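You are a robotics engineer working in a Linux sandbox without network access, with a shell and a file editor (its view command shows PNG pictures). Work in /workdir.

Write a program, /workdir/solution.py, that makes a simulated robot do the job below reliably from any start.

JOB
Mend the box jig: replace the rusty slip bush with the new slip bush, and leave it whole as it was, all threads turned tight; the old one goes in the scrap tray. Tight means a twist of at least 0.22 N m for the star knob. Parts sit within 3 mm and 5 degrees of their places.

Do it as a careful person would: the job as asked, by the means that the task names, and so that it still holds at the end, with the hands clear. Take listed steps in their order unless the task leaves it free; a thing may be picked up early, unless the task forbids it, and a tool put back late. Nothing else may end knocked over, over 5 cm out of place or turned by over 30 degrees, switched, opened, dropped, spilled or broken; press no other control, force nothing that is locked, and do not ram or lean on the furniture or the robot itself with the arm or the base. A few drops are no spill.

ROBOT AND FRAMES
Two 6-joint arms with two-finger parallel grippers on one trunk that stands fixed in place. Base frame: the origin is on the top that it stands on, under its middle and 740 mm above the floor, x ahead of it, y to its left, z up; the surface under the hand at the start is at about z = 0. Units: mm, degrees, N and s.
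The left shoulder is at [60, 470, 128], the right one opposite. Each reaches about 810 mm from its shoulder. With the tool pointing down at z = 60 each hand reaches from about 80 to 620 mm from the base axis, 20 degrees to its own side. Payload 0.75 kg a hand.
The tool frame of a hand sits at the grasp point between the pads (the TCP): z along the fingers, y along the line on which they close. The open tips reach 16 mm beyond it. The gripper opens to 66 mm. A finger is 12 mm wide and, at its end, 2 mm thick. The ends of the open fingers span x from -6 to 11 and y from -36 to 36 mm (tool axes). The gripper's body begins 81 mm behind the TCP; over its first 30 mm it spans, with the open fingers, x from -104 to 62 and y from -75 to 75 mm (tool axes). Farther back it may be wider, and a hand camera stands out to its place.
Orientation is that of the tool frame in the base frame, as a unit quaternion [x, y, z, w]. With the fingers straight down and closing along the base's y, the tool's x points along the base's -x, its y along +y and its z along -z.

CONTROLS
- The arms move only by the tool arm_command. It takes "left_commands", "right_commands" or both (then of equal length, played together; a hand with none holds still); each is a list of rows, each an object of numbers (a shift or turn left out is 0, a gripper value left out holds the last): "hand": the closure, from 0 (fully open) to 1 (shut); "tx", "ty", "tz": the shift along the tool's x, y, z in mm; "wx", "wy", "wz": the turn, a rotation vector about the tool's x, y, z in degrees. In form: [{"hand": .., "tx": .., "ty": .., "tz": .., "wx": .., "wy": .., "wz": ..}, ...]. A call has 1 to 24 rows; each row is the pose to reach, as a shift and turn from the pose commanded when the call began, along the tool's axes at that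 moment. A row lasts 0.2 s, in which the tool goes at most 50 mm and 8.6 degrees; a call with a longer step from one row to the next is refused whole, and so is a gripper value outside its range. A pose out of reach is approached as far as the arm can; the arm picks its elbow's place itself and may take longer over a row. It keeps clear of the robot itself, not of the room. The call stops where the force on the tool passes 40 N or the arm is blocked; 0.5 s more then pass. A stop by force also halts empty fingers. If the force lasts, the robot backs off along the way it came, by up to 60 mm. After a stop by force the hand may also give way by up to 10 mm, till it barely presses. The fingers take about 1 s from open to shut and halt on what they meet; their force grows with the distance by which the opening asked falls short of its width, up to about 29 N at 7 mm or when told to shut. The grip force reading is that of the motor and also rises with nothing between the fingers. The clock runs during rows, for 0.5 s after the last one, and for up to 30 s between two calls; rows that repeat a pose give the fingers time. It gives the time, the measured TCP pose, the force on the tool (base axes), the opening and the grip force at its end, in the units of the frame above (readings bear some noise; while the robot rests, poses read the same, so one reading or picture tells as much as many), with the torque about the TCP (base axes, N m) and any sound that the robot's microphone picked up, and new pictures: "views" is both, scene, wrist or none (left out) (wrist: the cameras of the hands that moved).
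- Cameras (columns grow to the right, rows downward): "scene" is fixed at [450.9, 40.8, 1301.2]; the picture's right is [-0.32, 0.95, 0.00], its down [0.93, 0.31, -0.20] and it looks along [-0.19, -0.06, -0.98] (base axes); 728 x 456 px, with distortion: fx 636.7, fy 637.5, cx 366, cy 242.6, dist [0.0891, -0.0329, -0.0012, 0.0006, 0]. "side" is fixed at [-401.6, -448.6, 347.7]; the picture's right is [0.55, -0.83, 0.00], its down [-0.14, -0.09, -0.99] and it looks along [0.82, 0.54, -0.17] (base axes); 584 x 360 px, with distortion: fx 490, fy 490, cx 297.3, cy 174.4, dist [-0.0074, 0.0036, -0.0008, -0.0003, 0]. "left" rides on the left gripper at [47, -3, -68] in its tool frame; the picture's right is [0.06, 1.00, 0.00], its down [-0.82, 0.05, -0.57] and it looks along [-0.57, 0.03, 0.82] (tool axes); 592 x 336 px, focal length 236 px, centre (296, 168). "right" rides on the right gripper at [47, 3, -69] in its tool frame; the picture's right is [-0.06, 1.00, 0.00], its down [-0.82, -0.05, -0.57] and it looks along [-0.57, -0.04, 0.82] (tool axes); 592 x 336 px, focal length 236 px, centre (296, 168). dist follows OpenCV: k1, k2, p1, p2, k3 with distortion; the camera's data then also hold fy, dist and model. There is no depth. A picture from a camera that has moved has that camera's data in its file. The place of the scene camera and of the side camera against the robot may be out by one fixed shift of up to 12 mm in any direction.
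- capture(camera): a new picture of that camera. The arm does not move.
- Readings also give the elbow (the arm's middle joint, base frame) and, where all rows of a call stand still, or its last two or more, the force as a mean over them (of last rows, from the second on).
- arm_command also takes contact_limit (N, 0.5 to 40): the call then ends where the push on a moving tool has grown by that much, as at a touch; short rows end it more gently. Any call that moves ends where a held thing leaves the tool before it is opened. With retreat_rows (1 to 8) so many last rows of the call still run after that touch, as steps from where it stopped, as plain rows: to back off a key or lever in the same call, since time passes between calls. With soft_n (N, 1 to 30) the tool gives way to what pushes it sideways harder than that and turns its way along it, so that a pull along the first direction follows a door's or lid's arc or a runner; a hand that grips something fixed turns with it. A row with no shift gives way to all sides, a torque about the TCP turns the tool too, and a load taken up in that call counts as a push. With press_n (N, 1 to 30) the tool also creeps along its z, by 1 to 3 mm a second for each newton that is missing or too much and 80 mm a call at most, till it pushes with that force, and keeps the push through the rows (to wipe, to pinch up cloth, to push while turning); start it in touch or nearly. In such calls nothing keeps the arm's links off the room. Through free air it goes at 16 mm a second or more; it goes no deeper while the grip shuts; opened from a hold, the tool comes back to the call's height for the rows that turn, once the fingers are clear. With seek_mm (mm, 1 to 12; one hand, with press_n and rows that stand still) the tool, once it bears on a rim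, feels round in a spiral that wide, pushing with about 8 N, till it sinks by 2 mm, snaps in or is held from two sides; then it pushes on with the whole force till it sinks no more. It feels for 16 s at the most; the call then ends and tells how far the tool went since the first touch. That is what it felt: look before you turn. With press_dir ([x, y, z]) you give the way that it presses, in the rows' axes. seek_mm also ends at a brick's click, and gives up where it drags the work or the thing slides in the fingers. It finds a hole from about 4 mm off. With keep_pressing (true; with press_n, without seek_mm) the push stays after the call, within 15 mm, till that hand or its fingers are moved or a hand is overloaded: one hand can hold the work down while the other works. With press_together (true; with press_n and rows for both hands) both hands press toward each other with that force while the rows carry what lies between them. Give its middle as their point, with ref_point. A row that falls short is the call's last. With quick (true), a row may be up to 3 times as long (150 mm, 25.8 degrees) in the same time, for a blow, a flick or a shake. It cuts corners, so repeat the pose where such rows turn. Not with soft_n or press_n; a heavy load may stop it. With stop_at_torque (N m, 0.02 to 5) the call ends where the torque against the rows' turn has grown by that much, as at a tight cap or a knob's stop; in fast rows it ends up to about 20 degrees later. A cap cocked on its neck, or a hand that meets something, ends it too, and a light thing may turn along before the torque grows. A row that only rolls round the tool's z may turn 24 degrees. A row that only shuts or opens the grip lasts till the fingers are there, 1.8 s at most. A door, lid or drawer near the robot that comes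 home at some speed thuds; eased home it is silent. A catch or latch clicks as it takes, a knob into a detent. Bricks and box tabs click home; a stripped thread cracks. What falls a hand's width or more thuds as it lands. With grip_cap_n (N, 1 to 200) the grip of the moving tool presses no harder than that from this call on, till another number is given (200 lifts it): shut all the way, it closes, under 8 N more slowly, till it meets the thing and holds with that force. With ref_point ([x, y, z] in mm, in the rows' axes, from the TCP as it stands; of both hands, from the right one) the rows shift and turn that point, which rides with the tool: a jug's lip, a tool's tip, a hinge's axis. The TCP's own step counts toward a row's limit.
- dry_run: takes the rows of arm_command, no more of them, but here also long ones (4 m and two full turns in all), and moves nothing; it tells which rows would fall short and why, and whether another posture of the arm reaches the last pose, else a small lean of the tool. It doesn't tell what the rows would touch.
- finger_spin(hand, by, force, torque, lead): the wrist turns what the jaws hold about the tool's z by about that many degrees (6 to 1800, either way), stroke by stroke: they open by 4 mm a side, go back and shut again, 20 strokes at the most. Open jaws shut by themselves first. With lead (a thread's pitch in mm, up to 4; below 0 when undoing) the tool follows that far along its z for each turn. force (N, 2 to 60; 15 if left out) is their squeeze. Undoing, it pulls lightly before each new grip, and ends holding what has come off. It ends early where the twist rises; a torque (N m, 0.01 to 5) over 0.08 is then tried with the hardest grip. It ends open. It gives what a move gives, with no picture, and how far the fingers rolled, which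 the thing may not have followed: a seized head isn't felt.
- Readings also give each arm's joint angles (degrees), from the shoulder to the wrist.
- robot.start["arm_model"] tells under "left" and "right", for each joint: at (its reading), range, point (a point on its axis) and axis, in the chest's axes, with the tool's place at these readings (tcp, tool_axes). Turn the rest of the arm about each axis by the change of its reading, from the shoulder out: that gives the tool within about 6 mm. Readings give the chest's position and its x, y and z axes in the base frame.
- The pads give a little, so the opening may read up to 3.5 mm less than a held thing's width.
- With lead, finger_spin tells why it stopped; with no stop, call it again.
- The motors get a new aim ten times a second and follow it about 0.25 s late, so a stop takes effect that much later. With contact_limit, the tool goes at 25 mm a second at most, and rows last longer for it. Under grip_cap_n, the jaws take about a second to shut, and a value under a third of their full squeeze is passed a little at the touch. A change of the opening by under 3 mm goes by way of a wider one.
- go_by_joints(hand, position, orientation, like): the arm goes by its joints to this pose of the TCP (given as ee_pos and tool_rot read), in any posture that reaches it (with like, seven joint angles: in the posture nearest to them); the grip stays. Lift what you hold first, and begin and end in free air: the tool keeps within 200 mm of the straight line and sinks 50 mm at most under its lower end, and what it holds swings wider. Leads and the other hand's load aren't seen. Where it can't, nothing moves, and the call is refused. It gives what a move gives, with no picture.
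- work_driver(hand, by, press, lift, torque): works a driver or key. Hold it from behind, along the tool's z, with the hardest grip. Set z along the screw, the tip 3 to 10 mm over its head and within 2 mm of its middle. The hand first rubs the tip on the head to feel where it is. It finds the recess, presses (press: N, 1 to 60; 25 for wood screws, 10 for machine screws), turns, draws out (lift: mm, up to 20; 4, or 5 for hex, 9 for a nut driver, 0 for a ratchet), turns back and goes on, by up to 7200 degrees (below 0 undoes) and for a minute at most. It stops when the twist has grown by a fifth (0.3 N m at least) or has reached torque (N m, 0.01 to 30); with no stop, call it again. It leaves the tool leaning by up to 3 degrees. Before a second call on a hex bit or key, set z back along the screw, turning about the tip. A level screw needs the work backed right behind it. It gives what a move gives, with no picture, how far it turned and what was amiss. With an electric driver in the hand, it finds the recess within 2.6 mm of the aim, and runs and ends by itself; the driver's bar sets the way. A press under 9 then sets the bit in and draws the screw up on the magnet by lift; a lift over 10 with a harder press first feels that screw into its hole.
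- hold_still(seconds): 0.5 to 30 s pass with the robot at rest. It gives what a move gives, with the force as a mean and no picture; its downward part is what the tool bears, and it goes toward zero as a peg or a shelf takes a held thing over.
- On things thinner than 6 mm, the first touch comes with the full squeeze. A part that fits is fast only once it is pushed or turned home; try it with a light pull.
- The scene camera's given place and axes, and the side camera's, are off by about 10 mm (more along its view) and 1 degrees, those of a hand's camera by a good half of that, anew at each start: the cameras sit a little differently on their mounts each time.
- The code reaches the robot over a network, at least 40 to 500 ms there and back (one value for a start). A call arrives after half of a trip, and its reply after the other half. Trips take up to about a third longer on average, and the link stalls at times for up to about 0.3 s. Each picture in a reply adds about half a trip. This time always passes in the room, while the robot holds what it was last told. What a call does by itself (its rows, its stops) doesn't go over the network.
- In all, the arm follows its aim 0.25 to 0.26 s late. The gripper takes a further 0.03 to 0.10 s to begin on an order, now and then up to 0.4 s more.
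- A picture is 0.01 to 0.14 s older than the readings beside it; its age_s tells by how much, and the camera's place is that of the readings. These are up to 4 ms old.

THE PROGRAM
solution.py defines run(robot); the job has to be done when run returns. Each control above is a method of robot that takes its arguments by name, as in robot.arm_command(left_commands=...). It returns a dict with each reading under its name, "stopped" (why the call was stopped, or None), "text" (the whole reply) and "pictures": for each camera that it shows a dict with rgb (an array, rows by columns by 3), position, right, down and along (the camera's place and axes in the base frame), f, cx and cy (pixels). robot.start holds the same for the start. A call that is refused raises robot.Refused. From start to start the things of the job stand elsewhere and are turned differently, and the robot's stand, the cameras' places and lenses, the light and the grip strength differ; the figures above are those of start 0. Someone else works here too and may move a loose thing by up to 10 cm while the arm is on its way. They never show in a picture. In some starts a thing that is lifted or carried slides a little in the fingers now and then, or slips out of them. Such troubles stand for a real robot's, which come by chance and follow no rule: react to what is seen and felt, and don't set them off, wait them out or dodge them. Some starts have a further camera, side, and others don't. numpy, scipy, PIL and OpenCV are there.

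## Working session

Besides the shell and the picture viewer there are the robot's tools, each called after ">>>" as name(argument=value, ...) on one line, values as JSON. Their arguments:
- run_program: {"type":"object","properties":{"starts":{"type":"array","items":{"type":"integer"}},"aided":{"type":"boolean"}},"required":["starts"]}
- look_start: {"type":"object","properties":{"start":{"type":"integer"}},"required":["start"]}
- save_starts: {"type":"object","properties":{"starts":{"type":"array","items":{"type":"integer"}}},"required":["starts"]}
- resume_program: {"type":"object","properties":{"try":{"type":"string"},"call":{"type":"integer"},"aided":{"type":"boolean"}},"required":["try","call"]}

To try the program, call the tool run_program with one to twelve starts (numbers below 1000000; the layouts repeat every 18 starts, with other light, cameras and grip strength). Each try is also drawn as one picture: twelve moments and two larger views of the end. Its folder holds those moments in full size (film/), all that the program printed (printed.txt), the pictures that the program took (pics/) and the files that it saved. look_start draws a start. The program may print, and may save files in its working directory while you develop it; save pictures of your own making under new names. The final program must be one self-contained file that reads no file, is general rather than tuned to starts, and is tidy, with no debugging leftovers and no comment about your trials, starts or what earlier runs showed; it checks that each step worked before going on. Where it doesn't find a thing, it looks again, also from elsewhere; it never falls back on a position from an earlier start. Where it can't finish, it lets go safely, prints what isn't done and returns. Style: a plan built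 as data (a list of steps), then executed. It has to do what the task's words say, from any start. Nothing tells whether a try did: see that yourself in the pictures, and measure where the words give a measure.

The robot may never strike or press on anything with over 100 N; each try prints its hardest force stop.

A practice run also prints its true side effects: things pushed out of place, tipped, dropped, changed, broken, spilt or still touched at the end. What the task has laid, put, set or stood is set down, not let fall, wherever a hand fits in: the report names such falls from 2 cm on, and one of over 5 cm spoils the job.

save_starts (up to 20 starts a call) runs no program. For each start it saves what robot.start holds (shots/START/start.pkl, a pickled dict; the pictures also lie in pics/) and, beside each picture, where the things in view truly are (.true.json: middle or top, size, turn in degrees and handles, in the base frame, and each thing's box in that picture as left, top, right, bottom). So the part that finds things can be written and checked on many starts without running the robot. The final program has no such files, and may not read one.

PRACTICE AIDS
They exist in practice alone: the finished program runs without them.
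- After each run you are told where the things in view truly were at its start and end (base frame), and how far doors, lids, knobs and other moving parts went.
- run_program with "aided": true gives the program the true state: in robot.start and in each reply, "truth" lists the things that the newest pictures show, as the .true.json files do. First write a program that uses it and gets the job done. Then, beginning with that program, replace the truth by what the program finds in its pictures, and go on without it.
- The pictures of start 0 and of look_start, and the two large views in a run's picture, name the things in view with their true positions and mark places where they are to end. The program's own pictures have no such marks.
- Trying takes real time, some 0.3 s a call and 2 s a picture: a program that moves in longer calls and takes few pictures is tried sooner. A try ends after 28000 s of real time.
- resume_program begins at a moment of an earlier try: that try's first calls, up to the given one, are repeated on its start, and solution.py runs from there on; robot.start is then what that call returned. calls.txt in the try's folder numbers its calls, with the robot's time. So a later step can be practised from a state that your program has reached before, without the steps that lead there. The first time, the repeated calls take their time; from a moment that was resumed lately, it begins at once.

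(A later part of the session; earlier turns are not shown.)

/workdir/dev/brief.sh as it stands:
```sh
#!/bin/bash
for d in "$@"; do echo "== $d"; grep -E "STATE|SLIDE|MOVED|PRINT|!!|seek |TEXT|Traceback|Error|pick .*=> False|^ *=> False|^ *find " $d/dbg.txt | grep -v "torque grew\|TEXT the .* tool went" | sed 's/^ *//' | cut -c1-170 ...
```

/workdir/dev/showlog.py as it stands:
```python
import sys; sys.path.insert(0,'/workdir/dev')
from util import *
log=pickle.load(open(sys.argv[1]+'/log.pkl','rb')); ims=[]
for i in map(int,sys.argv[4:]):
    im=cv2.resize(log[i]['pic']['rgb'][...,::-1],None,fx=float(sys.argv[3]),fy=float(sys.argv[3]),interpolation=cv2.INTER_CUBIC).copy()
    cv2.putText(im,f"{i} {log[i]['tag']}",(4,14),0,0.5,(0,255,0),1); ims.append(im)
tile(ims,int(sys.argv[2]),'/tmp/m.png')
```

>>> run_program(starts=[11,13,15,16,18,19,20,21,22,23,25,26], aided=true)

```text
start 11: the program ran to its end; ended at 510 s after 237 calls; force stops 0; side effects: none; picture: runs/016_start11/film.png
truly, at the start (base frame, mm): slip bush middle [322.0, 2.0, 62.0], turned -90.0 degrees; slip bush middle [322.0, -38.0, 62.0], turned -90.0 degrees; new slip bush middle [169.0, -103.0, 18.0], turned -125.0 degrees; slip bush middle [322.0, -142.0, 62.0], turned -90.0 degrees; keeper bar middle [322.0, -70.0, 85.0], turned -90.0 degrees; star knob middle [322.0, -70.0, 102.0], turned -90.0 degrees; rusty slip bush middle [322.0, -102.0, 62.0], turned -90.0 degrees; scrap tray top [292.0, 200.0, 4.0], turned -90.0 degrees; leaflet middle [533.0, -85.0, 133.0], turned -83.0 degrees; scrap tray middle [292.0, 200.0, 18.0], turned -90.0 degrees
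truly, at the end (base frame, mm): slip bush middle [322.0, 2.0, 62.0], turned -90.0 degrees; slip bush middle [322.0, -38.0, 62.0], turned -90.0 degrees; new slip bush middle [322.0, -102.0, 62.0], turned -141.0 degrees; slip bush middle [322.0, -142.0, 62.0], turned -90.0 degrees; keeper bar middle [321.0, -70.0, 85.0], turned -90.0 degrees; star knob middle [322.0, -70.0, 102.0], turned 33.0 degrees; rusty slip bush middle [279.0, 168.0, 22.0], turned -136.0 degrees; scrap tray top [292.0, 201.0, 4.0], turned -90.0 degrees; dust cap middle [304.0, 585.0, 9.0], turned 0.0 degrees; dust cap middle [366.0, 585.0, 9.0], turned 0.0 degrees; dust cap middle [242.0, 585.0, 9.0], turned 0.0 degrees; dust cap middle [428.0, 585.0, 9.0], turned 0.0 degrees; cream clamp block middle [257.0, 694.0, 8.0], turned -90.0 degrees; cream clamp block middle [423.0, 694.0, 8.0], turned -90.0 degrees; brown clamp block middle [257.0, 748.0, 12.0], turned -90.0 degrees; brown clamp block middle [423.0, 748.0, 12.0], turned -90.0 degrees
The jig is mended.

start 13: the program ran to its end; ended at 483 s after 238 calls; force stops 0; side effects: none; picture: runs/016_start13/film.png
truly, at the start (base frame, mm): slip bush middle [222.0, 52.0, 62.0], turned -90.0 degrees; slip bush middle [222.0, 12.0, 62.0], turned -90.0 degrees; new slip bush middle [315.0, -90.0, 18.0], turned 22.0 degrees; slip bush middle [222.0, -92.0, 62.0], turned -90.0 degrees; keeper bar middle [222.0, -20.0, 85.0], turned -90.0 degrees; star knob middle [222.0, -20.0, 102.0], turned -90.0 degrees; rusty slip bush middle [222.0, -52.0, 62.0], turned -90.0 degrees; scrap tray top [192.0, 250.0, 4.0], turned -90.0 degrees; leaflet middle [471.0, -26.0, 133.0], turned -86.0 degrees; scrap tray middle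 [192.0, 250.0, 18.0], turned -90.0 degrees
truly, at the end (base frame, mm): slip bush middle [222.0, 52.0, 62.0], turned -90.0 degrees; slip bush middle [222.0, 12.0, 62.0], turned -90.0 degrees; new slip bush middle [222.0, -52.0, 62.0], turned -13.0 degrees; slip bush middle [222.0, -92.0, 62.0], turned -90.0 degrees; keeper bar middle [222.0, -20.0, 85.0], turned -90.0 degrees; star knob middle [222.0, -20.0, 102.0], turned 0.0 degrees; rusty slip bush middle [191.0, 248.0, 22.0], turned -75.0 degrees; scrap tray top [192.0, 250.0, 4.0], turned -90.0 degrees; dust cap middle [328.0, 635.0, 9.0], turned 0.0 degrees; dust cap middle [266.0, 635.0, 9.0], turned 0.0 degrees; dust cap middle [204.0, 635.0, 9.0], turned 0.0 degrees; dust cap middle [142.0, 635.0, 9.0], turned 0.0 degrees; cream clamp block middle [323.0, 744.0, 8.0], turned -90.0 degrees; scrap tray middle [192.0, 250.0, 18.0], turned -90.0 degrees; cream clamp block middle [157.0, 744.0, 8.0], turned -90.0 degrees; brown clamp block middle [323.0, 798.0, 12.0], turned -90.0 degrees
The jig is mended.

start 15: the program ran to its end; ended at 511 s after 247 calls; force stops 0; side effects: none; picture: runs/016_start15/film.png
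truly, at the start (base frame, mm): slip bush middle [172.0, 52.0, 62.0], turned -90.0 degrees; slip bush middle [172.0, 12.0, 62.0], turned -90.0 degrees; new slip bush middle [244.0, -161.0, 18.0], turned 90.0 degrees; slip bush middle [172.0, -92.0, 62.0], turned -90.0 degrees; keeper bar middle [172.0, -20.0, 85.0], turned -90.0 degrees; star knob middle [172.0, -20.0, 102.0], turned -90.0 degrees; rusty slip bush middle [172.0, -52.0, 62.0], turned -90.0 degrees; scrap tray top [142.0, 250.0, 4.0], turned -90.0 degrees; leaflet middle [388.0, -35.0, 133.0], turned -94.0 degrees; scrap tray middle [142.0, 250.0, 18.0], turned -90.0 degrees
truly, at the end (base frame, mm): slip bush middle [172.0, 52.0, 62.0], turned -90.0 degrees; slip bush middle [172.0, 12.0, 62.0], turned -90.0 degrees; new slip bush middle [172.0, -52.0, 62.0], turned 76.0 degrees; slip bush middle [172.0, -92.0, 62.0], turned -90.0 degrees; keeper bar middle [172.0, -20.0, 85.0], turned -90.0 degrees; star knob middle [172.0, -20.0, 102.0], turned -4.0 degrees; rusty slip bush middle [142.0, 248.0, 22.0], turned 120.0 degrees; scrap tray top [142.0, 250.0, 4.0], turned -90.0 degrees; dust cap middle [278.0, 635.0, 9.0], turned 0.0 degrees; dust cap middle [216.0, 635.0, 9.0], turned 0.0 degrees; dust cap middle [154.0, 635.0, 9.0], turned 0.0 degrees; cream clamp block middle [273.0, 744.0, 8.0], turned -90.0 degrees; dust cap middle [92.0, 635.0, 9.0], turned 0.0 degrees; brown clamp block middle [273.0, 798.0, 12.0], turned -90.0 degrees; cream clamp block middle [107.0, 744.0, 8.0], turned -90.0 degrees; black clamp block middle [273.0, 852.0, 9.0], turned -90.0 degrees
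The jig is mended.

start 16: the program ran to its end; ended at 516 s after 241 calls; force stops 0; side effects: none; picture: runs/016_start16/film.png
truly, at the start (base frame, mm): slip bush middle [172.0, 52.0, 62.0], turned -90.0 degrees; slip bush middle [172.0, 12.0, 62.0], turned -90.0 degrees; new slip bush middle [213.0, -180.0, 18.0], turned -112.0 degrees; slip bush middle [172.0, -92.0, 62.0], turned -90.0 degrees; keeper bar middle [172.0, -20.0, 85.0], turned -90.0 degrees; star knob middle [172.0, -20.0, 102.0], turned -90.0 degrees; rusty slip bush middle [172.0, -52.0, 62.0], turned -90.0 degrees; scrap tray top [142.0, 250.0, 4.0], turned -90.0 degrees; leaflet middle [386.0, 13.0, 133.0], turned -86.0 degrees; scrap tray middle [142.0, 250.0, 18.0], turned -90.0 degrees
truly, at the end (base frame, mm): slip bush middle [172.0, 52.0, 62.0], turned -90.0 degrees; slip bush middle [172.0, 12.0, 62.0], turned -90.0 degrees; new slip bush middle [172.0, -52.0, 62.0], turned -121.0 degrees; slip bush middle [172.0, -92.0, 62.0], turned -90.0 degrees; keeper bar middle [172.0, -21.0, 85.0], turned -90.0 degrees; star knob middle [172.0, -20.0, 102.0], turned -3.0 degrees; rusty slip bush middle [143.0, 248.0, 22.0], turned -89.0 degrees; scrap tray top [142.0, 250.0, 4.0], turned -90.0 degrees; dust cap middle [278.0, 635.0, 9.0], turned 0.0 degrees; dust cap middle [216.0, 635.0, 9.0], turned 0.0 degrees; dust cap middle [154.0, 635.0, 9.0], turned 0.0 degrees; cream clamp block middle [273.0, 744.0, 8.0], turned -90.0 degrees; dust cap middle [92.0, 635.0, 9.0], turned 0.0 degrees; brown clamp block middle [273.0, 798.0, 12.0], turned -90.0 degrees; scrap tray middle [142.0, 250.0, 18.0], turned -90.0 degrees; cream clamp block middle [107.0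, 744.0, 8.0], turned -90.0 degrees
The jig is mended.

start 18: the program ran to its end; ended at 468 s after 238 calls; force stops 0; side effects: none; picture: runs/016_start18/film.png
truly, at the start (base frame, mm): slip bush middle [322.0, -48.0, 62.0], turned -90.0 degrees; slip bush middle [322.0, -88.0, 62.0], turned -90.0 degrees; new slip bush middle [251.0, -80.0, 18.0], turned -9.0 degrees; slip bush middle [322.0, -192.0, 62.0], turned -90.0 degrees; keeper bar middle [322.0, -120.0, 85.0], turned -90.0 degrees; star knob middle [322.0, -120.0, 102.0], turned -90.0 degrees; rusty slip bush middle [322.0, -152.0, 62.0], turned -90.0 degrees; scrap tray top [292.0, 150.0, 4.0], turned -90.0 degrees; leaflet middle [515.0, -175.0, 133.0], turned -104.0 degrees; scrap tray middle [292.0, 150.0, 18.0], turned -90.0 degrees
truly, at the end (base frame, mm): slip bush middle [322.0, -48.0, 62.0], turned -90.0 degrees; slip bush middle [322.0, -88.0, 62.0], turned -90.0 degrees; new slip bush middle [322.0, -152.0, 62.0], turned 39.0 degrees; slip bush middle [322.0, -192.0, 62.0], turned -90.0 degrees; keeper bar middle [321.0, -119.0, 85.0], turned -90.0 degrees; star knob middle [322.0, -120.0, 102.0], turned 31.0 degrees; rusty slip bush middle [293.0, 152.0, 22.0], turned -120.0 degrees; scrap tray top [292.0, 150.0, 4.0], turned -90.0 degrees; dust cap middle [304.0, 535.0, 9.0], turned 0.0 degrees; dust cap middle [366.0, 535.0, 9.0], turned 0.0 degrees; dust cap middle [242.0, 535.0, 9.0], turned 0.0 degrees; dust cap middle [428.0, 535.0, 9.0], turned 0.0 degrees; cream clamp block middle [257.0, 644.0, 8.0], turned -90.0 degrees; cream clamp block middle [423.0, 644.0, 8.0], turned -90.0 degrees; brown clamp block middle [257.0, 698.0, 12.0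], turned -90.0 degrees; brown clamp block middle [423.0, 698.0, 12.0], turned -90.0 degrees
The jig is mended.

start 19: the program ran to its end; ended at 728 s after 351 calls; force stops 0; side effects: none; picture: runs/016_start19/film.png
truly, at the start (base frame, mm): slip bush middle [222.0, 102.0, 62.0], turned -90.0 degrees; slip bush middle [222.0, 62.0, 62.0], turned -90.0 degrees; new slip bush middle [148.0, -261.0, 18.0], turned 105.0 degrees; slip bush middle [222.0, -42.0, 62.0], turned -90.0 degrees; keeper bar middle [222.0, 30.0, 85.0], turned -90.0 degrees; star knob middle [222.0, 30.0, 102.0], turned -90.0 degrees; rusty slip bush middle [222.0, -2.0, 62.0], turned -90.0 degrees; scrap tray top [192.0, 300.0, 4.0], turned -90.0 degrees; leaflet middle [450.0, -80.0, 133.0], turned -98.0 degrees; scrap tray middle [192.0, 300.0, 18.0], turned -90.0 degrees
truly, at the end (base frame, mm): slip bush middle [222.0, 102.0, 62.0], turned -90.0 degrees; slip bush middle [222.0, 62.0, 62.0], turned -90.0 degrees; new slip bush middle [148.0, -261.0, 18.0], turned 105.0 degrees; slip bush middle [222.0, -42.0, 62.0], turned -90.0 degrees; keeper bar middle [67.0, 227.0, 5.0], turned -111.0 degrees; star knob middle [106.0, 138.0, 12.0], turned -144.0 degrees; rusty slip bush middle [222.0, -2.0, 62.0], turned -90.0 degrees; scrap tray top [192.0, 300.0, 4.0], turned -90.0 degrees; dust cap middle [328.0, 685.0, 9.0], turned 0.0 degrees; dust cap middle [266.0, 685.0, 9.0], turned 0.0 degrees; dust cap middle [204.0, 685.0, 9.0], turned 0.0 degrees; scrap tray middle [192.0, 300.0, 18.0], turned -90.0 degrees; cream clamp block middle [323.0, 794.0, 8.0], turned -90.0 degrees; cream clamp block middle [157.0, 794.0, 8.0], turned -90.0 degrees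; brown clamp block middle [323.0, 848.0, 12.0], turned -90.0 degrees
Trying to put the rusty bush in the scrap tray: the rusty slip bush is nowhere to be seen.
Trying to put the rusty bush in the scrap tray: the rusty slip bush is nowhere to be seen.
Trying to put the rusty bush in the scrap tray: the rusty slip bush is nowhere to be seen.
Trying to put the rusty bush in the scrap tray: the rusty slip bush is nowhere to be seen.
Not done: put the rusty bush in the scrap tray; fit the new bush; put the keeper bar back; start the star knob on its thread; turn the star knob tight; take the hands clear.

start 20: the program ran to its end; ended at 522 s after 274 calls; force stops 0; side effects: none; picture: runs/016_start20/film.png
truly, at the start (base frame, mm): slip bush middle [222.0, 2.0, 62.0], turned -90.0 degrees; slip bush middle [222.0, -38.0, 62.0], turned -90.0 degrees; new slip bush middle [215.0, -360.0, 18.0], turned 78.0 degrees; slip bush middle [222.0, -142.0, 62.0], turned -90.0 degrees; keeper bar middle [222.0, -70.0, 85.0], turned -90.0 degrees; star knob middle [222.0, -70.0, 102.0], turned -90.0 degrees; rusty slip bush middle [222.0, -102.0, 62.0], turned -90.0 degrees; scrap tray top [192.0, 200.0, 4.0], turned -90.0 degrees; leaflet middle [433.0, -165.0, 133.0], turned -75.0 degrees; scrap tray middle [192.0, 200.0, 18.0], turned -90.0 degrees
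truly, at the end (base frame, mm): slip bush middle [222.0, 2.0, 62.0], turned -90.0 degrees; slip bush middle [222.0, -38.0, 62.0], turned -90.0 degrees; new slip bush middle [222.0, -102.0, 62.0], turned 45.0 degrees; slip bush middle [222.0, -142.0, 62.0], turned -90.0 degrees; keeper bar middle [222.0, -70.0, 85.0], turned -90.0 degrees; star knob middle [222.0, -70.0, 102.0], turned 31.0 degrees; rusty slip bush middle [193.0, 205.0, 22.0], turned -150.0 degrees; scrap tray top [192.0, 200.0, 4.0], turned -90.0 degrees; dust cap middle [328.0, 585.0, 9.0], turned 0.0 degrees; dust cap middle [266.0, 585.0, 9.0], turned 0.0 degrees; dust cap middle [204.0, 585.0, 9.0], turned 0.0 degrees; cream clamp block middle [323.0, 694.0, 8.0], turned -90.0 degrees; brown clamp block middle [323.0, 748.0, 12.0], turned -90.0 degrees; cream clamp block middle [157.0, 694.0, 8.0], turned -90.0 degrees; leaflet middle [433.0, -165.0, 133.0], turned -75.0 degrees; brown clamp block middle [157.0, 748.0, 12.0], turned -90.0 degrees
Trying to put the keeper bar back: the keeper bar has slipped out of the fingers.
The jig is mended.

start 21: the program ran to its end; ended at 562 s after 269 calls; force stops 0; side effects: none; picture: runs/016_start21/film.png
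truly, at the start (base frame, mm): slip bush middle [322.0, -48.0, 62.0], turned -90.0 degrees; slip bush middle [322.0, -88.0, 62.0], turned -90.0 degrees; new slip bush middle [303.0, -440.0, 12.0], turned 1.0 degrees; slip bush middle [322.0, -192.0, 62.0], turned -90.0 degrees; keeper bar middle [322.0, -120.0, 85.0], turned -90.0 degrees; star knob middle [322.0, -120.0, 102.0], turned -90.0 degrees; rusty slip bush middle [322.0, -152.0, 62.0], turned -90.0 degrees; scrap tray top [292.0, 150.0, 4.0], turned -90.0 degrees; scrap tray middle [292.0, 150.0, 18.0], turned -90.0 degrees; leaflet middle [514.0, -20.0, 133.0], turned -84.0 degrees
truly, at the end (base frame, mm): slip bush middle [322.0, -48.0, 62.0], turned -90.0 degrees; slip bush middle [322.0, -88.0, 62.0], turned -90.0 degrees; new slip bush middle [322.0, -152.0, 62.0], turned 146.0 degrees; slip bush middle [322.0, -192.0, 62.0], turned -90.0 degrees; keeper bar middle [321.0, -121.0, 85.0], turned -90.0 degrees; star knob middle [322.0, -120.0, 102.0], turned -37.0 degrees; rusty slip bush middle [292.0, 155.0, 22.0], turned -135.0 degrees; scrap tray top [292.0, 150.0, 4.0], turned -90.0 degrees; dust cap middle [304.0, 535.0, 9.0], turned 0.0 degrees; dust cap middle [366.0, 535.0, 9.0], turned 0.0 degrees; dust cap middle [242.0, 535.0, 9.0], turned 0.0 degrees; dust cap middle [428.0, 535.0, 9.0], turned 0.0 degrees; cream clamp block middle [257.0, 644.0, 8.0], turned -90.0 degrees; cream clamp block middle [423.0, 644.0, 8.0], turned -90.0 degrees; brown clamp block middle [423.0, 698.0, 12.0], turned -90.0 degrees
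The jig is mended.

start 22: the program ran to its end; ended at 528 s after 250 calls; force stops 0; side effects: none; picture: runs/016_start22/film.png
truly, at the start (base frame, mm): slip bush middle [322.0, 52.0, 62.0], turned -90.0 degrees; slip bush middle [322.0, 12.0, 62.0], turned -90.0 degrees; new slip bush middle [212.0, -228.0, 18.0], turned 19.0 degrees; slip bush middle [322.0, -92.0, 62.0], turned -90.0 degrees; keeper bar middle [322.0, -20.0, 85.0], turned -90.0 degrees; star knob middle [322.0, -20.0, 102.0], turned -90.0 degrees; rusty slip bush middle [322.0, -52.0, 62.0], turned -90.0 degrees; scrap tray top [292.0, 250.0, 4.0], turned -90.0 degrees; scrap tray middle [292.0, 250.0, 18.0], turned -90.0 degrees; leaflet middle [535.0, 26.0, 133.0], turned -75.0 degrees
truly, at the end (base frame, mm): slip bush middle [322.0, 52.0, 62.0], turned -90.0 degrees; slip bush middle [322.0, 12.0, 62.0], turned -90.0 degrees; new slip bush middle [322.0, -52.0, 62.0], turned 17.0 degrees; slip bush middle [322.0, -92.0, 62.0], turned -90.0 degrees; keeper bar middle [321.0, -20.0, 85.0], turned -90.0 degrees; star knob middle [322.0, -20.0, 102.0], turned -2.0 degrees; rusty slip bush middle [293.0, 249.0, 22.0], turned 165.0 degrees; scrap tray top [292.0, 250.0, 4.0], turned -90.0 degrees; dust cap middle [366.0, 635.0, 9.0], turned 0.0 degrees; dust cap middle [304.0, 635.0, 9.0], turned 0.0 degrees; dust cap middle [428.0, 635.0, 9.0], turned 0.0 degrees; dust cap middle [242.0, 635.0, 9.0], turned 0.0 degrees; scrap tray middle [292.0, 250.0, 18.0], turned -90.0 degrees
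The jig is mended.

start 23: the program ran to its end; ended at 757 s after 295 calls; force stops 0; side effects: none; picture: runs/016_start23/film.png
truly, at the start (base frame, mm): slip bush middle [272.0, 2.0, 62.0], turned -90.0 degrees; slip bush middle [272.0, -38.0, 62.0], turned -90.0 degrees; new slip bush middle [285.0, -215.0, 18.0], turned 98.0 degrees; slip bush middle [272.0, -142.0, 62.0], turned -90.0 degrees; keeper bar middle [272.0, -70.0, 85.0], turned -90.0 degrees; star knob middle [272.0, -70.0, 102.0], turned -90.0 degrees; rusty slip bush middle [272.0, -102.0, 62.0], turned -90.0 degrees; scrap tray top [242.0, 200.0, 4.0], turned -90.0 degrees; scrap tray middle [242.0, 200.0, 18.0], turned -90.0 degrees; leaflet middle [526.0, -80.0, 133.0], turned -91.0 degrees
truly, at the end (base frame, mm): slip bush middle [272.0, 2.0, 62.0], turned -90.0 degrees; slip bush middle [272.0, -38.0, 62.0], turned -90.0 degrees; new slip bush middle [272.0, -102.0, 62.0], turned 70.0 degrees; slip bush middle [272.0, -142.0, 62.0], turned -90.0 degrees; keeper bar middle [271.0, -71.0, 85.0], turned -90.0 degrees; star knob middle [272.0, -70.0, 102.0], turned 71.0 degrees; rusty slip bush middle [243.0, 198.0, 22.0], turned 132.0 degrees; scrap tray top [242.0, 200.0, 4.0], turned -90.0 degrees; dust cap middle [316.0, 585.0, 9.0], turned 0.0 degrees; dust cap middle [378.0, 585.0, 9.0], turned 0.0 degrees; dust cap middle [254.0, 585.0, 9.0], turned 0.0 degrees; dust cap middle [192.0, 585.0, 9.0], turned 0.0 degrees; cream clamp block middle [373.0, 694.0, 8.0], turned -90.0 degrees; cream clamp block middle [207.0, 694.0, 8.0], turned -90.0 degrees; brown clamp block middle [373.0, 748.0, 12.0], turned -90.0 degrees; brown clamp block middle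 [207.0, 748.0, 12.0], turned -90.0 degrees
Trying to start the star knob on its thread: the star knob has not caught its thread.
The jig is mended.

start 25: the program ran to its end; ended at 505 s after 239 calls; force stops 0; side effects: none; picture: runs/016_start25/film.png
truly, at the start (base frame, mm): slip bush middle [222.0, 2.0, 62.0], turned -90.0 degrees; slip bush middle [222.0, -38.0, 62.0], turned -90.0 degrees; new slip bush middle [153.0, -177.0, 18.0], turned -126.0 degrees; slip bush middle [222.0, -142.0, 62.0], turned -90.0 degrees; keeper bar middle [222.0, -70.0, 85.0], turned -90.0 degrees; star knob middle [222.0, -70.0, 102.0], turned -90.0 degrees; rusty slip bush middle [222.0, -102.0, 62.0], turned -90.0 degrees; scrap tray top [192.0, 200.0, 4.0], turned -90.0 degrees; leaflet middle [440.0, -29.0, 133.0], turned -106.0 degrees; scrap tray middle [192.0, 200.0, 18.0], turned -90.0 degrees
truly, at the end (base frame, mm): slip bush middle [222.0, 2.0, 62.0], turned -90.0 degrees; slip bush middle [222.0, -38.0, 62.0], turned -90.0 degrees; new slip bush middle [222.0, -102.0, 62.0], turned -141.0 degrees; slip bush middle [222.0, -142.0, 62.0], turned -90.0 degrees; keeper bar middle [222.0, -71.0, 85.0], turned -90.0 degrees; star knob middle [222.0, -70.0, 102.0], turned -2.0 degrees; rusty slip bush middle [193.0, 199.0, 22.0], turned 135.0 degrees; scrap tray top [192.0, 200.0, 4.0], turned -90.0 degrees; dust cap middle [328.0, 585.0, 9.0], turned 0.0 degrees; dust cap middle [266.0, 585.0, 9.0], turned 0.0 degrees; dust cap middle [204.0, 585.0, 9.0], turned 0.0 degrees; cream clamp block middle [323.0, 694.0, 8.0], turned -90.0 degrees; dust cap middle [142.0, 585.0, 9.0], turned 0.0 degrees; brown clamp block middle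 [323.0, 748.0, 12.0], turned -90.0 degrees; cream clamp block middle [157.0, 694.0, 8.0], turned -90.0 degrees; black clamp block middle [323.0, 802.0, 9.0], turned -90.0 degrees
The jig is mended.

start 26: the program ran to its end; ended at 525 s after 242 calls; force stops 0; side effects: none; picture: runs/016_start26/film.png
truly, at the start (base frame, mm): slip bush middle [222.0, 52.0, 62.0], turned -90.0 degrees; slip bush middle [222.0, 12.0, 62.0], turned -90.0 degrees; new slip bush middle [151.0, -139.0, 18.0], turned -33.0 degrees; slip bush middle [222.0, -92.0, 62.0], turned -90.0 degrees; keeper bar middle [222.0, -20.0, 85.0], turned -90.0 degrees; star knob middle [222.0, -20.0, 102.0], turned -90.0 degrees; rusty slip bush middle [222.0, -52.0, 62.0], turned -90.0 degrees; scrap tray top [192.0, 250.0, 4.0], turned -90.0 degrees; leaflet middle [424.0, 15.0, 133.0], turned -92.0 degrees; scrap tray middle [192.0, 250.0, 18.0], turned -90.0 degrees
truly, at the end (base frame, mm): slip bush middle [222.0, 52.0, 62.0], turned -90.0 degrees; slip bush middle [222.0, 12.0, 62.0], turned -90.0 degrees; new slip bush middle [222.0, -52.0, 62.0], turned -121.0 degrees; slip bush middle [222.0, -92.0, 62.0], turned -90.0 degrees; keeper bar middle [221.0, -21.0, 85.0], turned -90.0 degrees; star knob middle [222.0, -20.0, 102.0], turned -5.0 degrees; rusty slip bush middle [195.0, 244.0, 22.0], turned -75.0 degrees; scrap tray top [192.0, 250.0, 4.0], turned -90.0 degrees; dust cap middle [328.0, 635.0, 9.0], turned 0.0 degrees; dust cap middle [266.0, 635.0, 9.0], turned 0.0 degrees; dust cap middle [204.0, 635.0, 9.0], turned 0.0 degrees; cream clamp block middle [323.0, 744.0, 8.0], turned -90.0 degrees; brown clamp block middle [323.0, 798.0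, 12.0], turned -90.0 degrees; cream clamp block middle [157.0, 744.0, 8.0], turned -90.0 degrees; scrap tray middle [192.0, 250.0, 18.0], turned -90.0 degrees; brown clamp block middle [157.0, 798.0, 12.0], turned -90.0 degrees
The jig is mended.
```

```bash
cd /workdir; dev/brief.sh runs/016_start{19,20,23,21} | head -150
```

```text
== runs/016_start19
STATE 0 after call 0 real 0 cpu 0 clock 0.0
STATE 1 after call 5 real 11 cpu 2 clock 8.4
find new slip bush 
STATE 2 after call 12 real 38 cpu 8 clock 26.1
MOVED star knob [  0.   0. 110.] -> [  1.  -1. 116.] tilt 0 call 76
STATE 3 after call 78 real 225 cpu 12 clock 186.4
STATE 4 after call 87 real 251 cpu 13 clock 204.2
STATE 5 after call 104 real 288 cpu 15 clock 230.8
STATE 6 after call 108 real 297 cpu 15 clock 240.2
=> False [  0. -32.  44.  -0.   0.] TRUE ([0.0, -32.0, 62.0], -90.0, 0)
=> False
find rusty slip bush 
=> False [ -6.1 -28.5  62.    4.3   0.1] TRUE ([0.0, -32.0, 62.0], -90.0, 0)
!! find Trouble('the rusty slip bush is nowhere to be seen')
!! fetch Trouble('the rusty slip bush is nowhere to be seen')
!! scrap Trouble('the rusty slip bush is nowhere to be seen')
PRINT Trying to put the rusty bush in the scrap tray: the rusty slip bush is nowhere to be seen.
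STATE 6 after call 171 real 444 cpu 43 clock 368.2
find rusty slip bush 
=> False [ -3.  -31.6  61.3  15.6   0.3] TRUE ([0.0, -32.0, 62.0], -90.0, 0)
!! find Trouble('the rusty slip bush is nowhere to be seen')
!! scrap Trouble('the rusty slip bush is nowhere to be seen')
PRINT Trying to put the rusty bush in the scrap tray: the rusty slip bush is nowhere to be seen.
STATE 6 after call 230 real 573 cpu 69 clock 488.7
find rusty slip bush 
=> False [ -2.5 -31.6  60.3  -0.2   0.3] TRUE ([0.0, -32.0, 62.0], -90.0, 0)
!! find Trouble('the rusty slip bush is nowhere to be seen')
!! scrap Trouble('the rusty slip bush is nowhere to be seen')
PRINT Trying to put the rusty bush in the scrap tray: the rusty slip bush is nowhere to be seen.
STATE 6 after call 289 real 703 cpu 89 clock 603.2
find rusty slip bush 
=> False [ -3.4 -31.4  61.7   6.6   0.2] TRUE ([0.0, -32.0, 62.0], -90.0, 0)
=> False [   0.5  -39.7   22.2 -152.6   90.1] TRUE ([0.0, -32.0, 62.0], -90.0, 0)
!! find Trouble('the rusty slip bush is nowhere to be seen')
!! scrap Trouble('the rusty slip bush is nowhere to be seen')
PRINT Trying to put the rusty bush in the scrap tray: the rusty slip bush is nowhere to be seen.
PRINT Not done: put the rusty bush in the scrap tray; fit the new bush; put the keeper bar back; start the star knob on its thread; turn the star knob tight; take the han
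== runs/016_start20
STATE 0 after call 0 real 0 cpu 0 clock 0.0
STATE 1 after call 5 real 12 cpu 2 clock 7.5
find new slip bush 
STATE 2 after call 12 real 35 cpu 8 clock 21.7
MOVED star knob [  0.   0. 110.] -> [  0.  -2. 116.] tilt 0 call 74
STATE 3 after call 76 real 207 cpu 10 clock 158.3
STATE 4 after call 84 real 225 cpu 11 clock 169.1
STATE 5 after call 100 real 260 cpu 13 clock 192.9
STATE 6 after call 104 real 269 cpu 14 clock 201.4
STATE 7 after call 128 real 340 cpu 22 clock 248.7
STATE 8 after call 152 real 390 cpu 27 clock 288.9
!! lift_out Trouble('the keeper bar has slipped out of the fingers')
!! pick Trouble('the keeper bar has slipped out of the fingers')
!! fetch Trouble('the keeper bar has slipped out of the fingers')
!! fit Trouble('the keeper bar has slipped out of the fingers')
PRINT Trying to put the keeper bar back: the keeper bar has slipped out of the fingers.
STATE 8 after call 163 real 407 cpu 27 clock 305.2
find keeper bar 
STATE 9 after call 193 real 461 cpu 33 clock 347.9
STATE 10 after call 214 real 499 cpu 34 clock 380.4
STATE 11 after call 272 real 670 cpu 36 clock 517.5
PRINT The jig is mended.
== runs/016_start23
STATE 0 after call 0 real 0 cpu 0 clock 0.0
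STATE 1 after call 5 real 12 cpu 2 clock 9.2
find new slip bush 
STATE 2 after call 12 real 42 cpu 8 clock 27.9
MOVED star knob [  0.   0. 110.] -> [ -1.  -1. 114.] tilt 1 call 69
STATE 3 after call 71 real 224 cpu 11 clock 186.0
STATE 4 after call 79 real 243 cpu 12 clock 200.2
STATE 5 after call 94 real 286 cpu 14 clock 230.5
MOVED star knob [-119.  -84.   12.] -> [-128.   -5.   12.] tilt 0 call 96
STATE 6 after call 97 real 293 cpu 14 clock 237.3
STATE 7 after call 123 real 359 cpu 21 clock 290.5
STATE 8 after call 146 real 408 cpu 26 clock 338.7
STATE 9 after call 167 real 453 cpu 28 clock 378.4
=> False
seek 7  => #187 r v[   1.9    1.   126.9 -144.5    0.1] op 33.2 F[-1.7, -0.8, 11.0] Tz -0.06
seek 7  => #190 r v[   4.2   -1.7  129.4 -144.9    0.9] op 33.2 F[5.0, 1.2, 8.8] Tz 0.01
SLIDE? star knob [-3.08  0.35 16.91] -> [-6.91 -0.64 14.12] tilt 8 -> 3
seek 7  => #200 r v[  -8.1    5.4  121.2 -144.4    0.4] op 33.4 F[-1.2, -0.8, 0.4] Tz 0.0 STOP stopped in row 3 (right hand): it sank and bears again, or is held from two
!! start_knob Trouble('the star knob has not caught its thread')
PRINT Trying to start the star knob on its thread: the star knob has not caught its thread.
MOVED star knob [-126.  -65.   14.] -> [-131.  -65.   12.] tilt 0 call 213
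STATE 9 after call 215 real 625 cpu 33 clock 512.3
seek 7  => #230 r v[   0.5    0.1  123.7 -142.4    1.2] op 33.2 F[5.5, 13.3, 8.2] Tz 0.0
seek 7  => #233 r v[   0.5   -0.2  122.6 -142.8    2.4] op 33.4 F[10.0, 12.6, 8.9] Tz 0.0
STATE 10 after call 238 real 718 cpu 35 clock 588.7
STATE 11 after call 293 real 905 cpu 36 clock 750.8
PRINT The jig is mended.
== runs/016_start21
STATE 0 after call 0 real 0 cpu 0 clock 0.0
STATE 1 after call 5 real 11 cpu 2 clock 8.4
find new slip bush 
STATE 2 after call 12 real 35 cpu 8 clock 24.1
MOVED star knob [  0.   0. 110.] -> [  0.  -1. 116.] tilt 1 call 71
STATE 3 after call 73 real 201 cpu 10 clock 167.6
STATE 4 after call 81 real 220 cpu 11 clock 181.4
STATE 5 after call 97 real 257 cpu 13 clock 205.7
STATE 6 after call 100 real 264 cpu 13 clock 212.1
STATE 7 after call 125 real 324 cpu 19 clock 260.4
SLIDE? new slip bush [ 7.01 -1.79  9.84] -> [13.06  0.56  9.28] tilt 90 -> 7
STATE 8 after call 167 real 422 cpu 30 clock 346.2
STATE 9 after call 188 real 463 cpu 32 clock 377.4
STATE 10 after call 206 real 496 cpu 34 clock 409.7
STATE 11 after call 267 real 659 cpu 36 clock 556.8
PRINT The jig is mended.
```

```bash
cd /workdir; grep -n -A32 "STATE 5 after" runs/016_start19/dbg.txt | cut -c1-220; echo; grep -n -A100 "STATE 9 after call 167" runs/016_start23/dbg.txt | cut -c1-230
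```

```text
206:STATE 5 after call 104 real 288 cpu 15 clock 230.8
207-find_rusty  
208-  stand_over [223.14  19.4    0.  ] 150 
209-    set_fingers 66.00  => #105 l v[-158.1  188.7   65.6 -110.8    0.3] op 66.0 F[0.4, -0.4, -3.2] Tz -0.01
210-    travel v[-10.    0.1 150.   -0.4   0. ] 
211-      move v[-10.    0.1 150.   -0.4   0. ] pace=35 => #107 l v[-12.1  -0.3 149.7  -0.2   0.2] op 66.0 F[-1.7, 5.8, -1.8] Tz -0.02
212-  pic 20 #108
213-  learn [ 0.75  0.49 -0.45 -0.08  0.18 -0.07] (0.84, 522) sd [0.44 0.45 0.34 0.2  0.23 0.1 ]
214-STATE 6 after call 108 real 297 cpu 15 clock 240.2
215-scrap  
216-  fetch rusty slip bush _ 
217-    choose rusty slip bush ([-30.9 267.8   4.   -0.    0. ],[-30.9 237.8   4.   -0.    0. ],[-30.9 297.8   4.   -0.    0. ],[-45.9 232.8   4.   -0.    0. ]..)  => 34.5 left tool v[  0.8 -34.9  84.5 -75.    0. ]
218-    pick rusty slip bush v[-230.3  -17.6   40.5   -0.4    0. ] [  0. -32.  44. -75.   0.] 
219-      set_fingers 39  => #109 l v[-11.   -0.9 150.3  -0.2   0.3] op 38.8 F[-1.9, 5.4, -1.2] Tz -0.01
220-      travel v[  0.8 -34.9 114.5 -75.    0. ] 
221-        move v[  0.8 -34.9 134.5 -75.    0. ] v[  0.8 -34.9 114.5 -75.    0. ] pace=35 => #110 l v[  1.6 -34.3 113.6 -74.9   0.1] op 38.8 F[0.7, -1.4, 2.5] Tz 0.01
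222-      sight rusty slip bush 
223-        pic 21 #111
224-        learn [-0.39 -0.16 -1.15  0.09  0.09  0.14] (0.84, 271) sd [0.54 0.3  0.48 0.23 0.42 0.23]
225-      => False [  0. -32.  44.  -0.   0.] TRUE ([0.0, -32.0, 62.0], -90.0, 0)
226-    => False
227-    find rusty slip bush 
228-      stand_over [233.39 -12.6    0.  ] 210 
229-        set_fingers 66.00  => #112 l v[  1.1 -33.7 109.7 -74.9   0.3] op 66.0 F[0.5, -1.9, 2.2] Tz -0.02
230-        travel v[  0.  -32.  210.   -0.4   0. ] 
231-          move v[  0.  -32.  210.   -0.4   0. ] pace=35 => #113 l v[ -1.1 -32.4 208.1  -0.7   0.3] op 66.0 F[-2.2, 7.3, -3.1] Tz 0.0
232-      pic 22 #114
233-      learn [ 0.54  0.2   1.45 -0.19 -0.01 -0.05] (0.77, 498) sd [0.73 0.89 0.57 0.29 0.27 0.14]
234-      search rusty slip bush ((0.25,[ -3.2 -32.   61.8   4.    0.1]))
235-      overview  
236-        travel v[ 90.6 479.9 288.1 -10.4   0. ] left 
237-          move v[ 90.6 479.9 288.1 -10.4   0. ] pace=35 => #115 l v[ 89.9 480.2 290.2 -10.3   0.6] op 66.0 F[-3.6, -0.4, -2.8] Tz 0.01
238-      search rusty slip bush ((0.57,[ -6.1 -28.5  62.    4.3   0.1]),(0.02,[ -28.5 -119.1   21.9   -9.2   90.1]))

378:STATE 9 after call 167 real 453 cpu 28 clock 378.4
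379-start_knob  
380-  fetch star knob _ 
381-    choose star knob ([ 0.  0. 90. -0.  0.])  => 39.6 right tool v[-118.2  -84.8   23.5 -179.5    0.3]
382-    pick star knob v[-263.8   67.4   24.    -0.2    0. ] [-118.1  -84.8   -0.5 -179.5    0.3] 
383-      set_fingers 66.00  => #168 r v[  1.3   2.6 132.8  90.6   0.2] op 65.9 F[1.5, 2.8, -1.0] Tz 0.04
384-      travel v[-118.2  -84.8   88.5 -179.5    0.3] 
385-        move v[-55.5 -53.8 132.8  90.6   0.2] v[-118.2  -84.8   88.5 -179.5    0.3] pace=35 => #169 r v[-118.6  -84.9   89.3 -179.5    0.4] op 65.9 F[1.1, 3.9, 0.3] Tz -0.05
386-      sight star knob 
387-        pic 38 #170
388-        track star knob (0.00,[-114.7  -77.7   -0.5  105.9    0.3])
389-        search star knob ((0.83,[-126.4   -5.8   -0.1   37.3    0.2]))
390-      => True [-126.4   -5.8   -0.1   37.3    0.2] TRUE ([-128.0, -5.0, 12.0], 38.0, 0)
391-    => False
392-    choose star knob ([ 0.  0. 90. -0.  0.])  => 35.8 right tool v[-126.4   -5.7   23.9  145.3    0.2]
393-    pick star knob v[-263.8   67.4   24.    -0.2    0. ] [-126.4   -5.8   -0.1  145.3    0.2] 
394-      set_fingers 66.00  => #171 r v[-118.8  -85.3   89.3 -179.4    0.4] op 65.9 F[1.0, 3.9, -0.6] Tz -0.03
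395-      travel v[-126.4   -5.7   88.9  145.3    0.2] 
396-        move v[-126.4   -5.7   88.9  145.3    0.2] pace=35 => #172 r v[-125.8   -6.3   86.5  145.4    0.3] op 65.9 F[-0.6, -4.8, -0.9] Tz 0.04
397-      sight star knob 
398-        pic 39 #173
399-        track star knob (0.87,[-126.3   -6.    -0.5   37.4    0.4])
400-      => True [-126.3   -6.    -0.5   37.4    0.4] TRUE ([-128.0, -5.0, 12.0], 38.0, 0)
401-      set_fingers 49.50  => #174 r v[-126.    -6.    87.   145.4    0.4] op 50.0 F[-1.1, -4.0, -1.4] Tz 0.04
402-      move v[-126.4   -5.8   47.5  145.4    0.4] pace=12.00 => #175 r v[-126.1   -5.4   46.7  145.4    0.4] op 50.0 F[0.8, 0.6, 1.4] Tz 0.02
403-      sight star knob 
404-        pic 40 #176
405-        track star knob (0.85,[-125.4   -6.4   -0.4   37.1    0.7])
406-      => True [-125.4   -6.4   -0.4   37.1    0.7] TRUE ([-128.0, -5.0, 12.0], 38.0, 0)
407-      move v[-125.6   -6.2   23.6  145.1    0.7] pace=12.00 => #177 r v[-126.1   -5.3   22.9  145.2    0.8] op 50.0 F[0.2, 0.9, 2.2] Tz -0.02
408-      move v[-125.6   -6.2   23.6  145.1    0.7] pace=12.00 => #178 r v[-125.2   -6.    22.8  145.     0.8] op 50.0 F[-0.5, 2.2, -2.1] Tz 0.01
409-      set_fingers 0  => #179 r v[-124.9   -6.2   23.2  145.     0.8] op 33.4 F[1.5, 2.8, -0.2] Tz -0.02
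410-      lift_out star knob v[-264.3   67.    23.6   -0.3    0.1] 
411-        move v[-124.9   -6.2   47.2  145.     0.8] pace=4 free=False contact_limit=30 => #180 r v[-124.5   -6.    47.3  144.8    0.6] op 33.4 F[0.1, -0.4, -2.3] Tz 0.02
412-        see_grip  
413-          pic 41 #181
414-          fit see_grip (0.22, 26)
415-          fit see_grip (0.27, 29)
416-        => held [-0.54  0.37 23.58  0.09 -0.02 -0.12] at [-124.9   -6.1   23.7  145.     0.6] TRUE ([-127.0, -5.0, 37.0], 37.0, 0)
417-    => True
418-  put_in star knob 7.50 -144.00 
419-    carry_over ([ 0.  0. 90. -0.  0.]) 26 -144.00 
420-      travel v[   0.2    0.6  139.6 -144.1    0.1] 
421-        move v[ -79.8    1.   139.6 -144.1    0.1] v[   0.2    0.6  139.6 -144.1    0.1] pace=25 => #182 r v[  -0.9   -0.5  139.3 -144.3    0.1] op 33.4 F[-3.5, -5.3, -1.2] Tz 0.01
422-      see_grip  
423-        pic 42 #183
424-        learn [ 0.05 -0.34 -0.36 -0.1  -0.31 -0.09] (0.83, 286) sd [0.41 0.55 0.66 0.27 0.3  0.2 ]
425-        fit see_grip (0.1, 11)
426-        fit see_grip (0.31, 30)
427-      => held [-0.54  0.37 23.58  0.09 -0.02 -0.12] at [  -0.7   -1.5  115.5 -144.2    0.1] TRUE ([-2.0, -2.0, 120.0], 108.0, 1)
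428-    move v[   0.2    0.6  129.6 -144.1    0.1] pace=4 => #184 r v[   0.2   -0.5  130.4 -143.9    0.1] op 33.4 F[-0.5, -0.1, 14.4] Tz -0.02
429-    move v[   0.2    0.6  129.6 -144.1    0.1] pace=4 => #185 r v[   0.4    0.1  130.3 -143.9    0.1] op 33.4 F[-2.9, -5.3, 2.8] Tz 0.0
430-    move v[   0.2    0.6  119.6 -144.1    0.1] pace=2 free=False => #186 r v[   1.7    0.8  127.9 -144.1    0.7] op 33.2 F[-0.8, -2.3, 20.2] Tz -0.01
431-    TEXT the right tool went since the first touch: [0.1, 0.1, -0.9]
432-    seek 7  => #187 r v[   1.9    1.   126.9 -144.5    0.1] op 33.2 F[-1.7, -0.8, 11.0] Tz -0.06
433-    move v[   1.9    1.   119.6 -144.5    0.1] pace=2 free=False => #189 r v[   2.2    1.2  126.8 -144.5    0.3] op 33.2 F[-2.2, -2.1, 19.4] Tz -0.02
434-    TEXT the right tool went since the first touch: [2.1, -3.2, 2.5]
435-    seek 7  => #190 r v[   4.2   -1.7  129.4 -144.9    0.9] op 33.2 F[5.0, 1.2, 8.8] Tz 0.01
436-    move v[   4.2   -1.7  119.6 -144.9    0.9] pace=2 free=False => #192 r v[   6.8    0.3  127.6 -145.     1.9] op 33.4 F[1.7, 0.8, 19.4] Tz -0.02
437-    move v[   6.8    0.3  139.6 -145.     1.9] pace=4 free=False => #193 r v[   7.5    1.3  142.7 -144.7    2.2] op 33.2 F[-0.8, -1.0, -3.3] Tz -0.01
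438-    see_grip  
439-      pic 43 #194
440-      learn [-0.55  0.24  0.28 -0.12 -0.28 -0.12] (0.87, 322) sd [0.48 0.6  0.58 0.26 0.28 0.17]
441-      fit see_grip (0.12, 13)
442-      fit see_grip (0.22, 24)
443-    => held [-0.54  0.37 23.58  0.09 -0.02 -0.12] at [   7.6    1.5  119.3 -144.6    2.2] TRUE ([5.0, 0.0, 127.0], 107.0, 7)
444-    move v[   0.2    0.6  129.6 -144.1    0.1] pace=4 => #195 r v[   1.3    0.3  129.2 -144.1    0.2] op 33.2 F[1.8, 2.9, 7.5] Tz -0.01
445-    move v[   0.2    0.6  129.6 -144.1    0.1] pace=4 => #196 r v[  -1.4    0.   129.6 -144.     0.4] op 33.2 F[3.0, 5.1, -0.2] Tz -0.02
446-    move v[   0.2    0.6  129.6 -144.1    0.1] pace=4 => #197 r v[  -1.3    0.4  129.8 -144.     0.1] op 33.2 F[2.9, 6.1, 0.5] Tz 0.03
447-    move v[   0.2    0.6  129.6 -144.1    0.1] pace=4 => #198 r v[  -0.2    1.3  129.3 -144.     0.1] op 33.2 F[-2.2, -3.3, 0.6] Tz 0.01
448-    move v[   0.2    0.6  119.6 -144.1    0.1] pace=2 free=False => #199 r v[   1.2    2.9  128.9 -144.     0.9] op 33.2 F[-0.3, 1.0, 20.7] Tz -0.02
449-    SLIDE? star knob [-3.08  0.35 16.91] -> [-6.91 -0.64 14.12] tilt 8 -> 3
450-    TEXT the right tool went since the first touch: [-9.3, 2.6, -7.3] | stopped in row 3 (right hand): it sank and bears again, or is held from two sides; the commanded pose is now the measured one
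451-    seek 7  => #200 r v[  -8.1    5.4  121.2 -144.4    0.4] op 33.4 F[-1.2, -0.8, 0.4] Tz 0.0 STOP stopped in row 3 (right hand): it sank and bears again, or is held from two sides; the commanded pose is now the measured one
452-    move v[  -8.1    5.4  118.1 -144.4    0.4] pace=2 free=False => #202 r v[  -7.9    5.8  121.1 -144.7    0.7] op 33.4 F[-0.4, 0.5, 16.2] Tz -0.09
453-  TEXT stopped in row 21 (right hand): the torque grew by the amount asked; the commanded pose is now the measured one
454-  roll 293.42 advance=1.02 pace=12.50 stop_at_torque=0.15 => #203 r v[ -6.   14.3 119.8 -18.3   2.8] op 33.4 F[-1.3, 1.3, 3.1] Tz -0.02 STOP stopped in row 21 (right hand): the torque grew by the amount asked; the commanded po
455-  move v[ -6.   14.3 126.8 -18.3   2.8] pace=2 free=False => #205 r v[ -6.   14.2 128.2 -18.4   3. ] op 33.4 F[0.2, -1.2, -2.8] Tz 0.03
456-!! start_knob Trouble('the star knob has not caught its thread')
457-PRINT Trying to start the star knob on its thread: the star knob has not caught its thread.
458-recover  
459-  move v[ -6.   14.2 148.2 -18.4   3. ] pace=5 free=False => #206 r v[ -5.7  13.4 149.8 -18.6   3.4] op 33.4 F[-0.6, -0.4, -2.9] Tz 0.02
460-  set_down ([-117.1  -20.2    0.    -0.2    0. ],[-117.3  -68.2    0.    -0.2    0. ],[-116.9   27.8    0.    -0.2    0. ],[-120.5 -113.2    0.    -0.2    0. ]..) 
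461-    carry_over ([-117.1  -20.2    0.    -0.2    0. ],[-117.3  -68.2    0.    -0.2    0. ],[-116.9   27.8    0.    -0.2    0. ],[-120.5 -113.2    0.    -0.2    0. ]..) 35 
462-      travel v[-116.8  -67.8   58.6  179.7    0.1] 
463-        move v[-60.  -11.4 138.6 179.7   0.1] v[-116.8  -67.8   58.6  179.7    0.1] pace=25 => #208 r v[-117.2  -67.5   60.7  179.5    0.1] op 33.4 F[1.7, 3.4, -1.7] Tz 0.0
464-      see_grip  
465-        pic 44 #209
466-        fit see_grip (0.15, 17)
467-        fit see_grip (0.27, 29)
468-      => held [-0.54  0.37 23.58  0.09 -0.02 -0.12] at [-117.7  -67.9   37.1  179.6    0.1] TRUE ([-126.0, -68.0, 48.0], 77.0, 18)
469-    move v[-116.8  -67.8   31.6  179.7    0.1] pace=10 => #210 r v[-116.4  -67.7   32.7  179.3    0.1] op 33.4 F[0.4, 1.0, 1.9] Tz 0.02
470-    move v[-116.8  -67.8   20.6  179.7    0.1] pace=2.50 free=False => #211 r v[-116.1  -66.1   25.9  179.4    0.3] op 33.4 F[-0.6, -4.9, 21.0] Tz -0.05
471-    let_go 45 
472-      MOVED star knob [-126.  -65.   14.] -> [-131.  -65.   12.] tilt 0 call 213
473-      set_fingers 47.50  => #213 r v[-116.3  -65.6   26.3  179.5    0.6] op 47.2 F[-0.9, 0.6, -1.0] Tz 0.04
474-      move v[-116.3  -65.6   71.3  179.5    0.6] pace=10 => #214 r v[-116.   -64.9   71.2  179.6    0.9] op 47.2 F[-0.4, 0.5, -3.5] Tz 0.01
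475-    sight star knob 
476-      pic 45 #215
477-      track star knob (0.22,[-119.6  -64.9    0.9 -176.2    0. ])
478-      search star knob ((0.88,[-128.6  -65.4   -0.1    3.3    0.4]))
```

```bash
cd /workdir; cat dev/util.py; python dev/showlog.py runs/016_start23 2 1.3 40 41 42 44; cp /tmp/m.png /tmp/m23.png; python dev/showlog.py runs/016_start19 2 1.3 20 21 22 23; cp /tmp/m.png /tmp/m19.png
```

```text
import sys, pickle, glob, time, os, json
sys.path.insert(0,'/workdir/dev')
import numpy as np, cv2
np.set_printoptions(precision=2, suppress=True, linewidth=170)
def load(*parts):
    g={}
    for p in parts: exec(compile(open(f'/workdir/dev/{p}.py').read(),p,'exec'),g)
    return g
def overlay(view, items, k=2, crop=None, gamma=0.8):
    img=(255*(view.rgb[...,::-1]/255.)**gamma).astype(np.uint8)
    x0,y0,x1,y1=crop or (0,0,img.shape[1],img.shape[0])
    z=cv2.resize(img[y0:y1,x0:x1],None,fx=k,fy=k,interpolation=cv2.INTER_CUBIC)
    for frame,edges in items:
        if len(edges.points)==0: continue
        px,nn=view.trace(frame,edges); off,st=view.find_edges(px,nn,edges.tones,1.5)
        for p,o,s in zip(px,off,st):
            if np.isfinite(p).all():
                cv2.circle(z,tuple(np.round(((p-[x0,y0]+.5)*k-.5)*8).astype(int)),8,(0,255,0) if abs(o)<1 and s>10 else (255,0,255),-1,cv2.LINE_AA,3)
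    return z
def tile(ims,cols,out):
    h=max(i.shape[0] for i in ims); w=max(i.shape[1] for i in ims)
    W=np.zeros((h*((len(ims)+cols-1)//cols),w*cols,3),np.uint8)
    for k,i in enumerate(ims): W[k//cols*h:k//cols*h+i.shape[0],k%cols*w:k%cols*w+i.shape[1]]=i
    cv2.imwrite(out,W)
```

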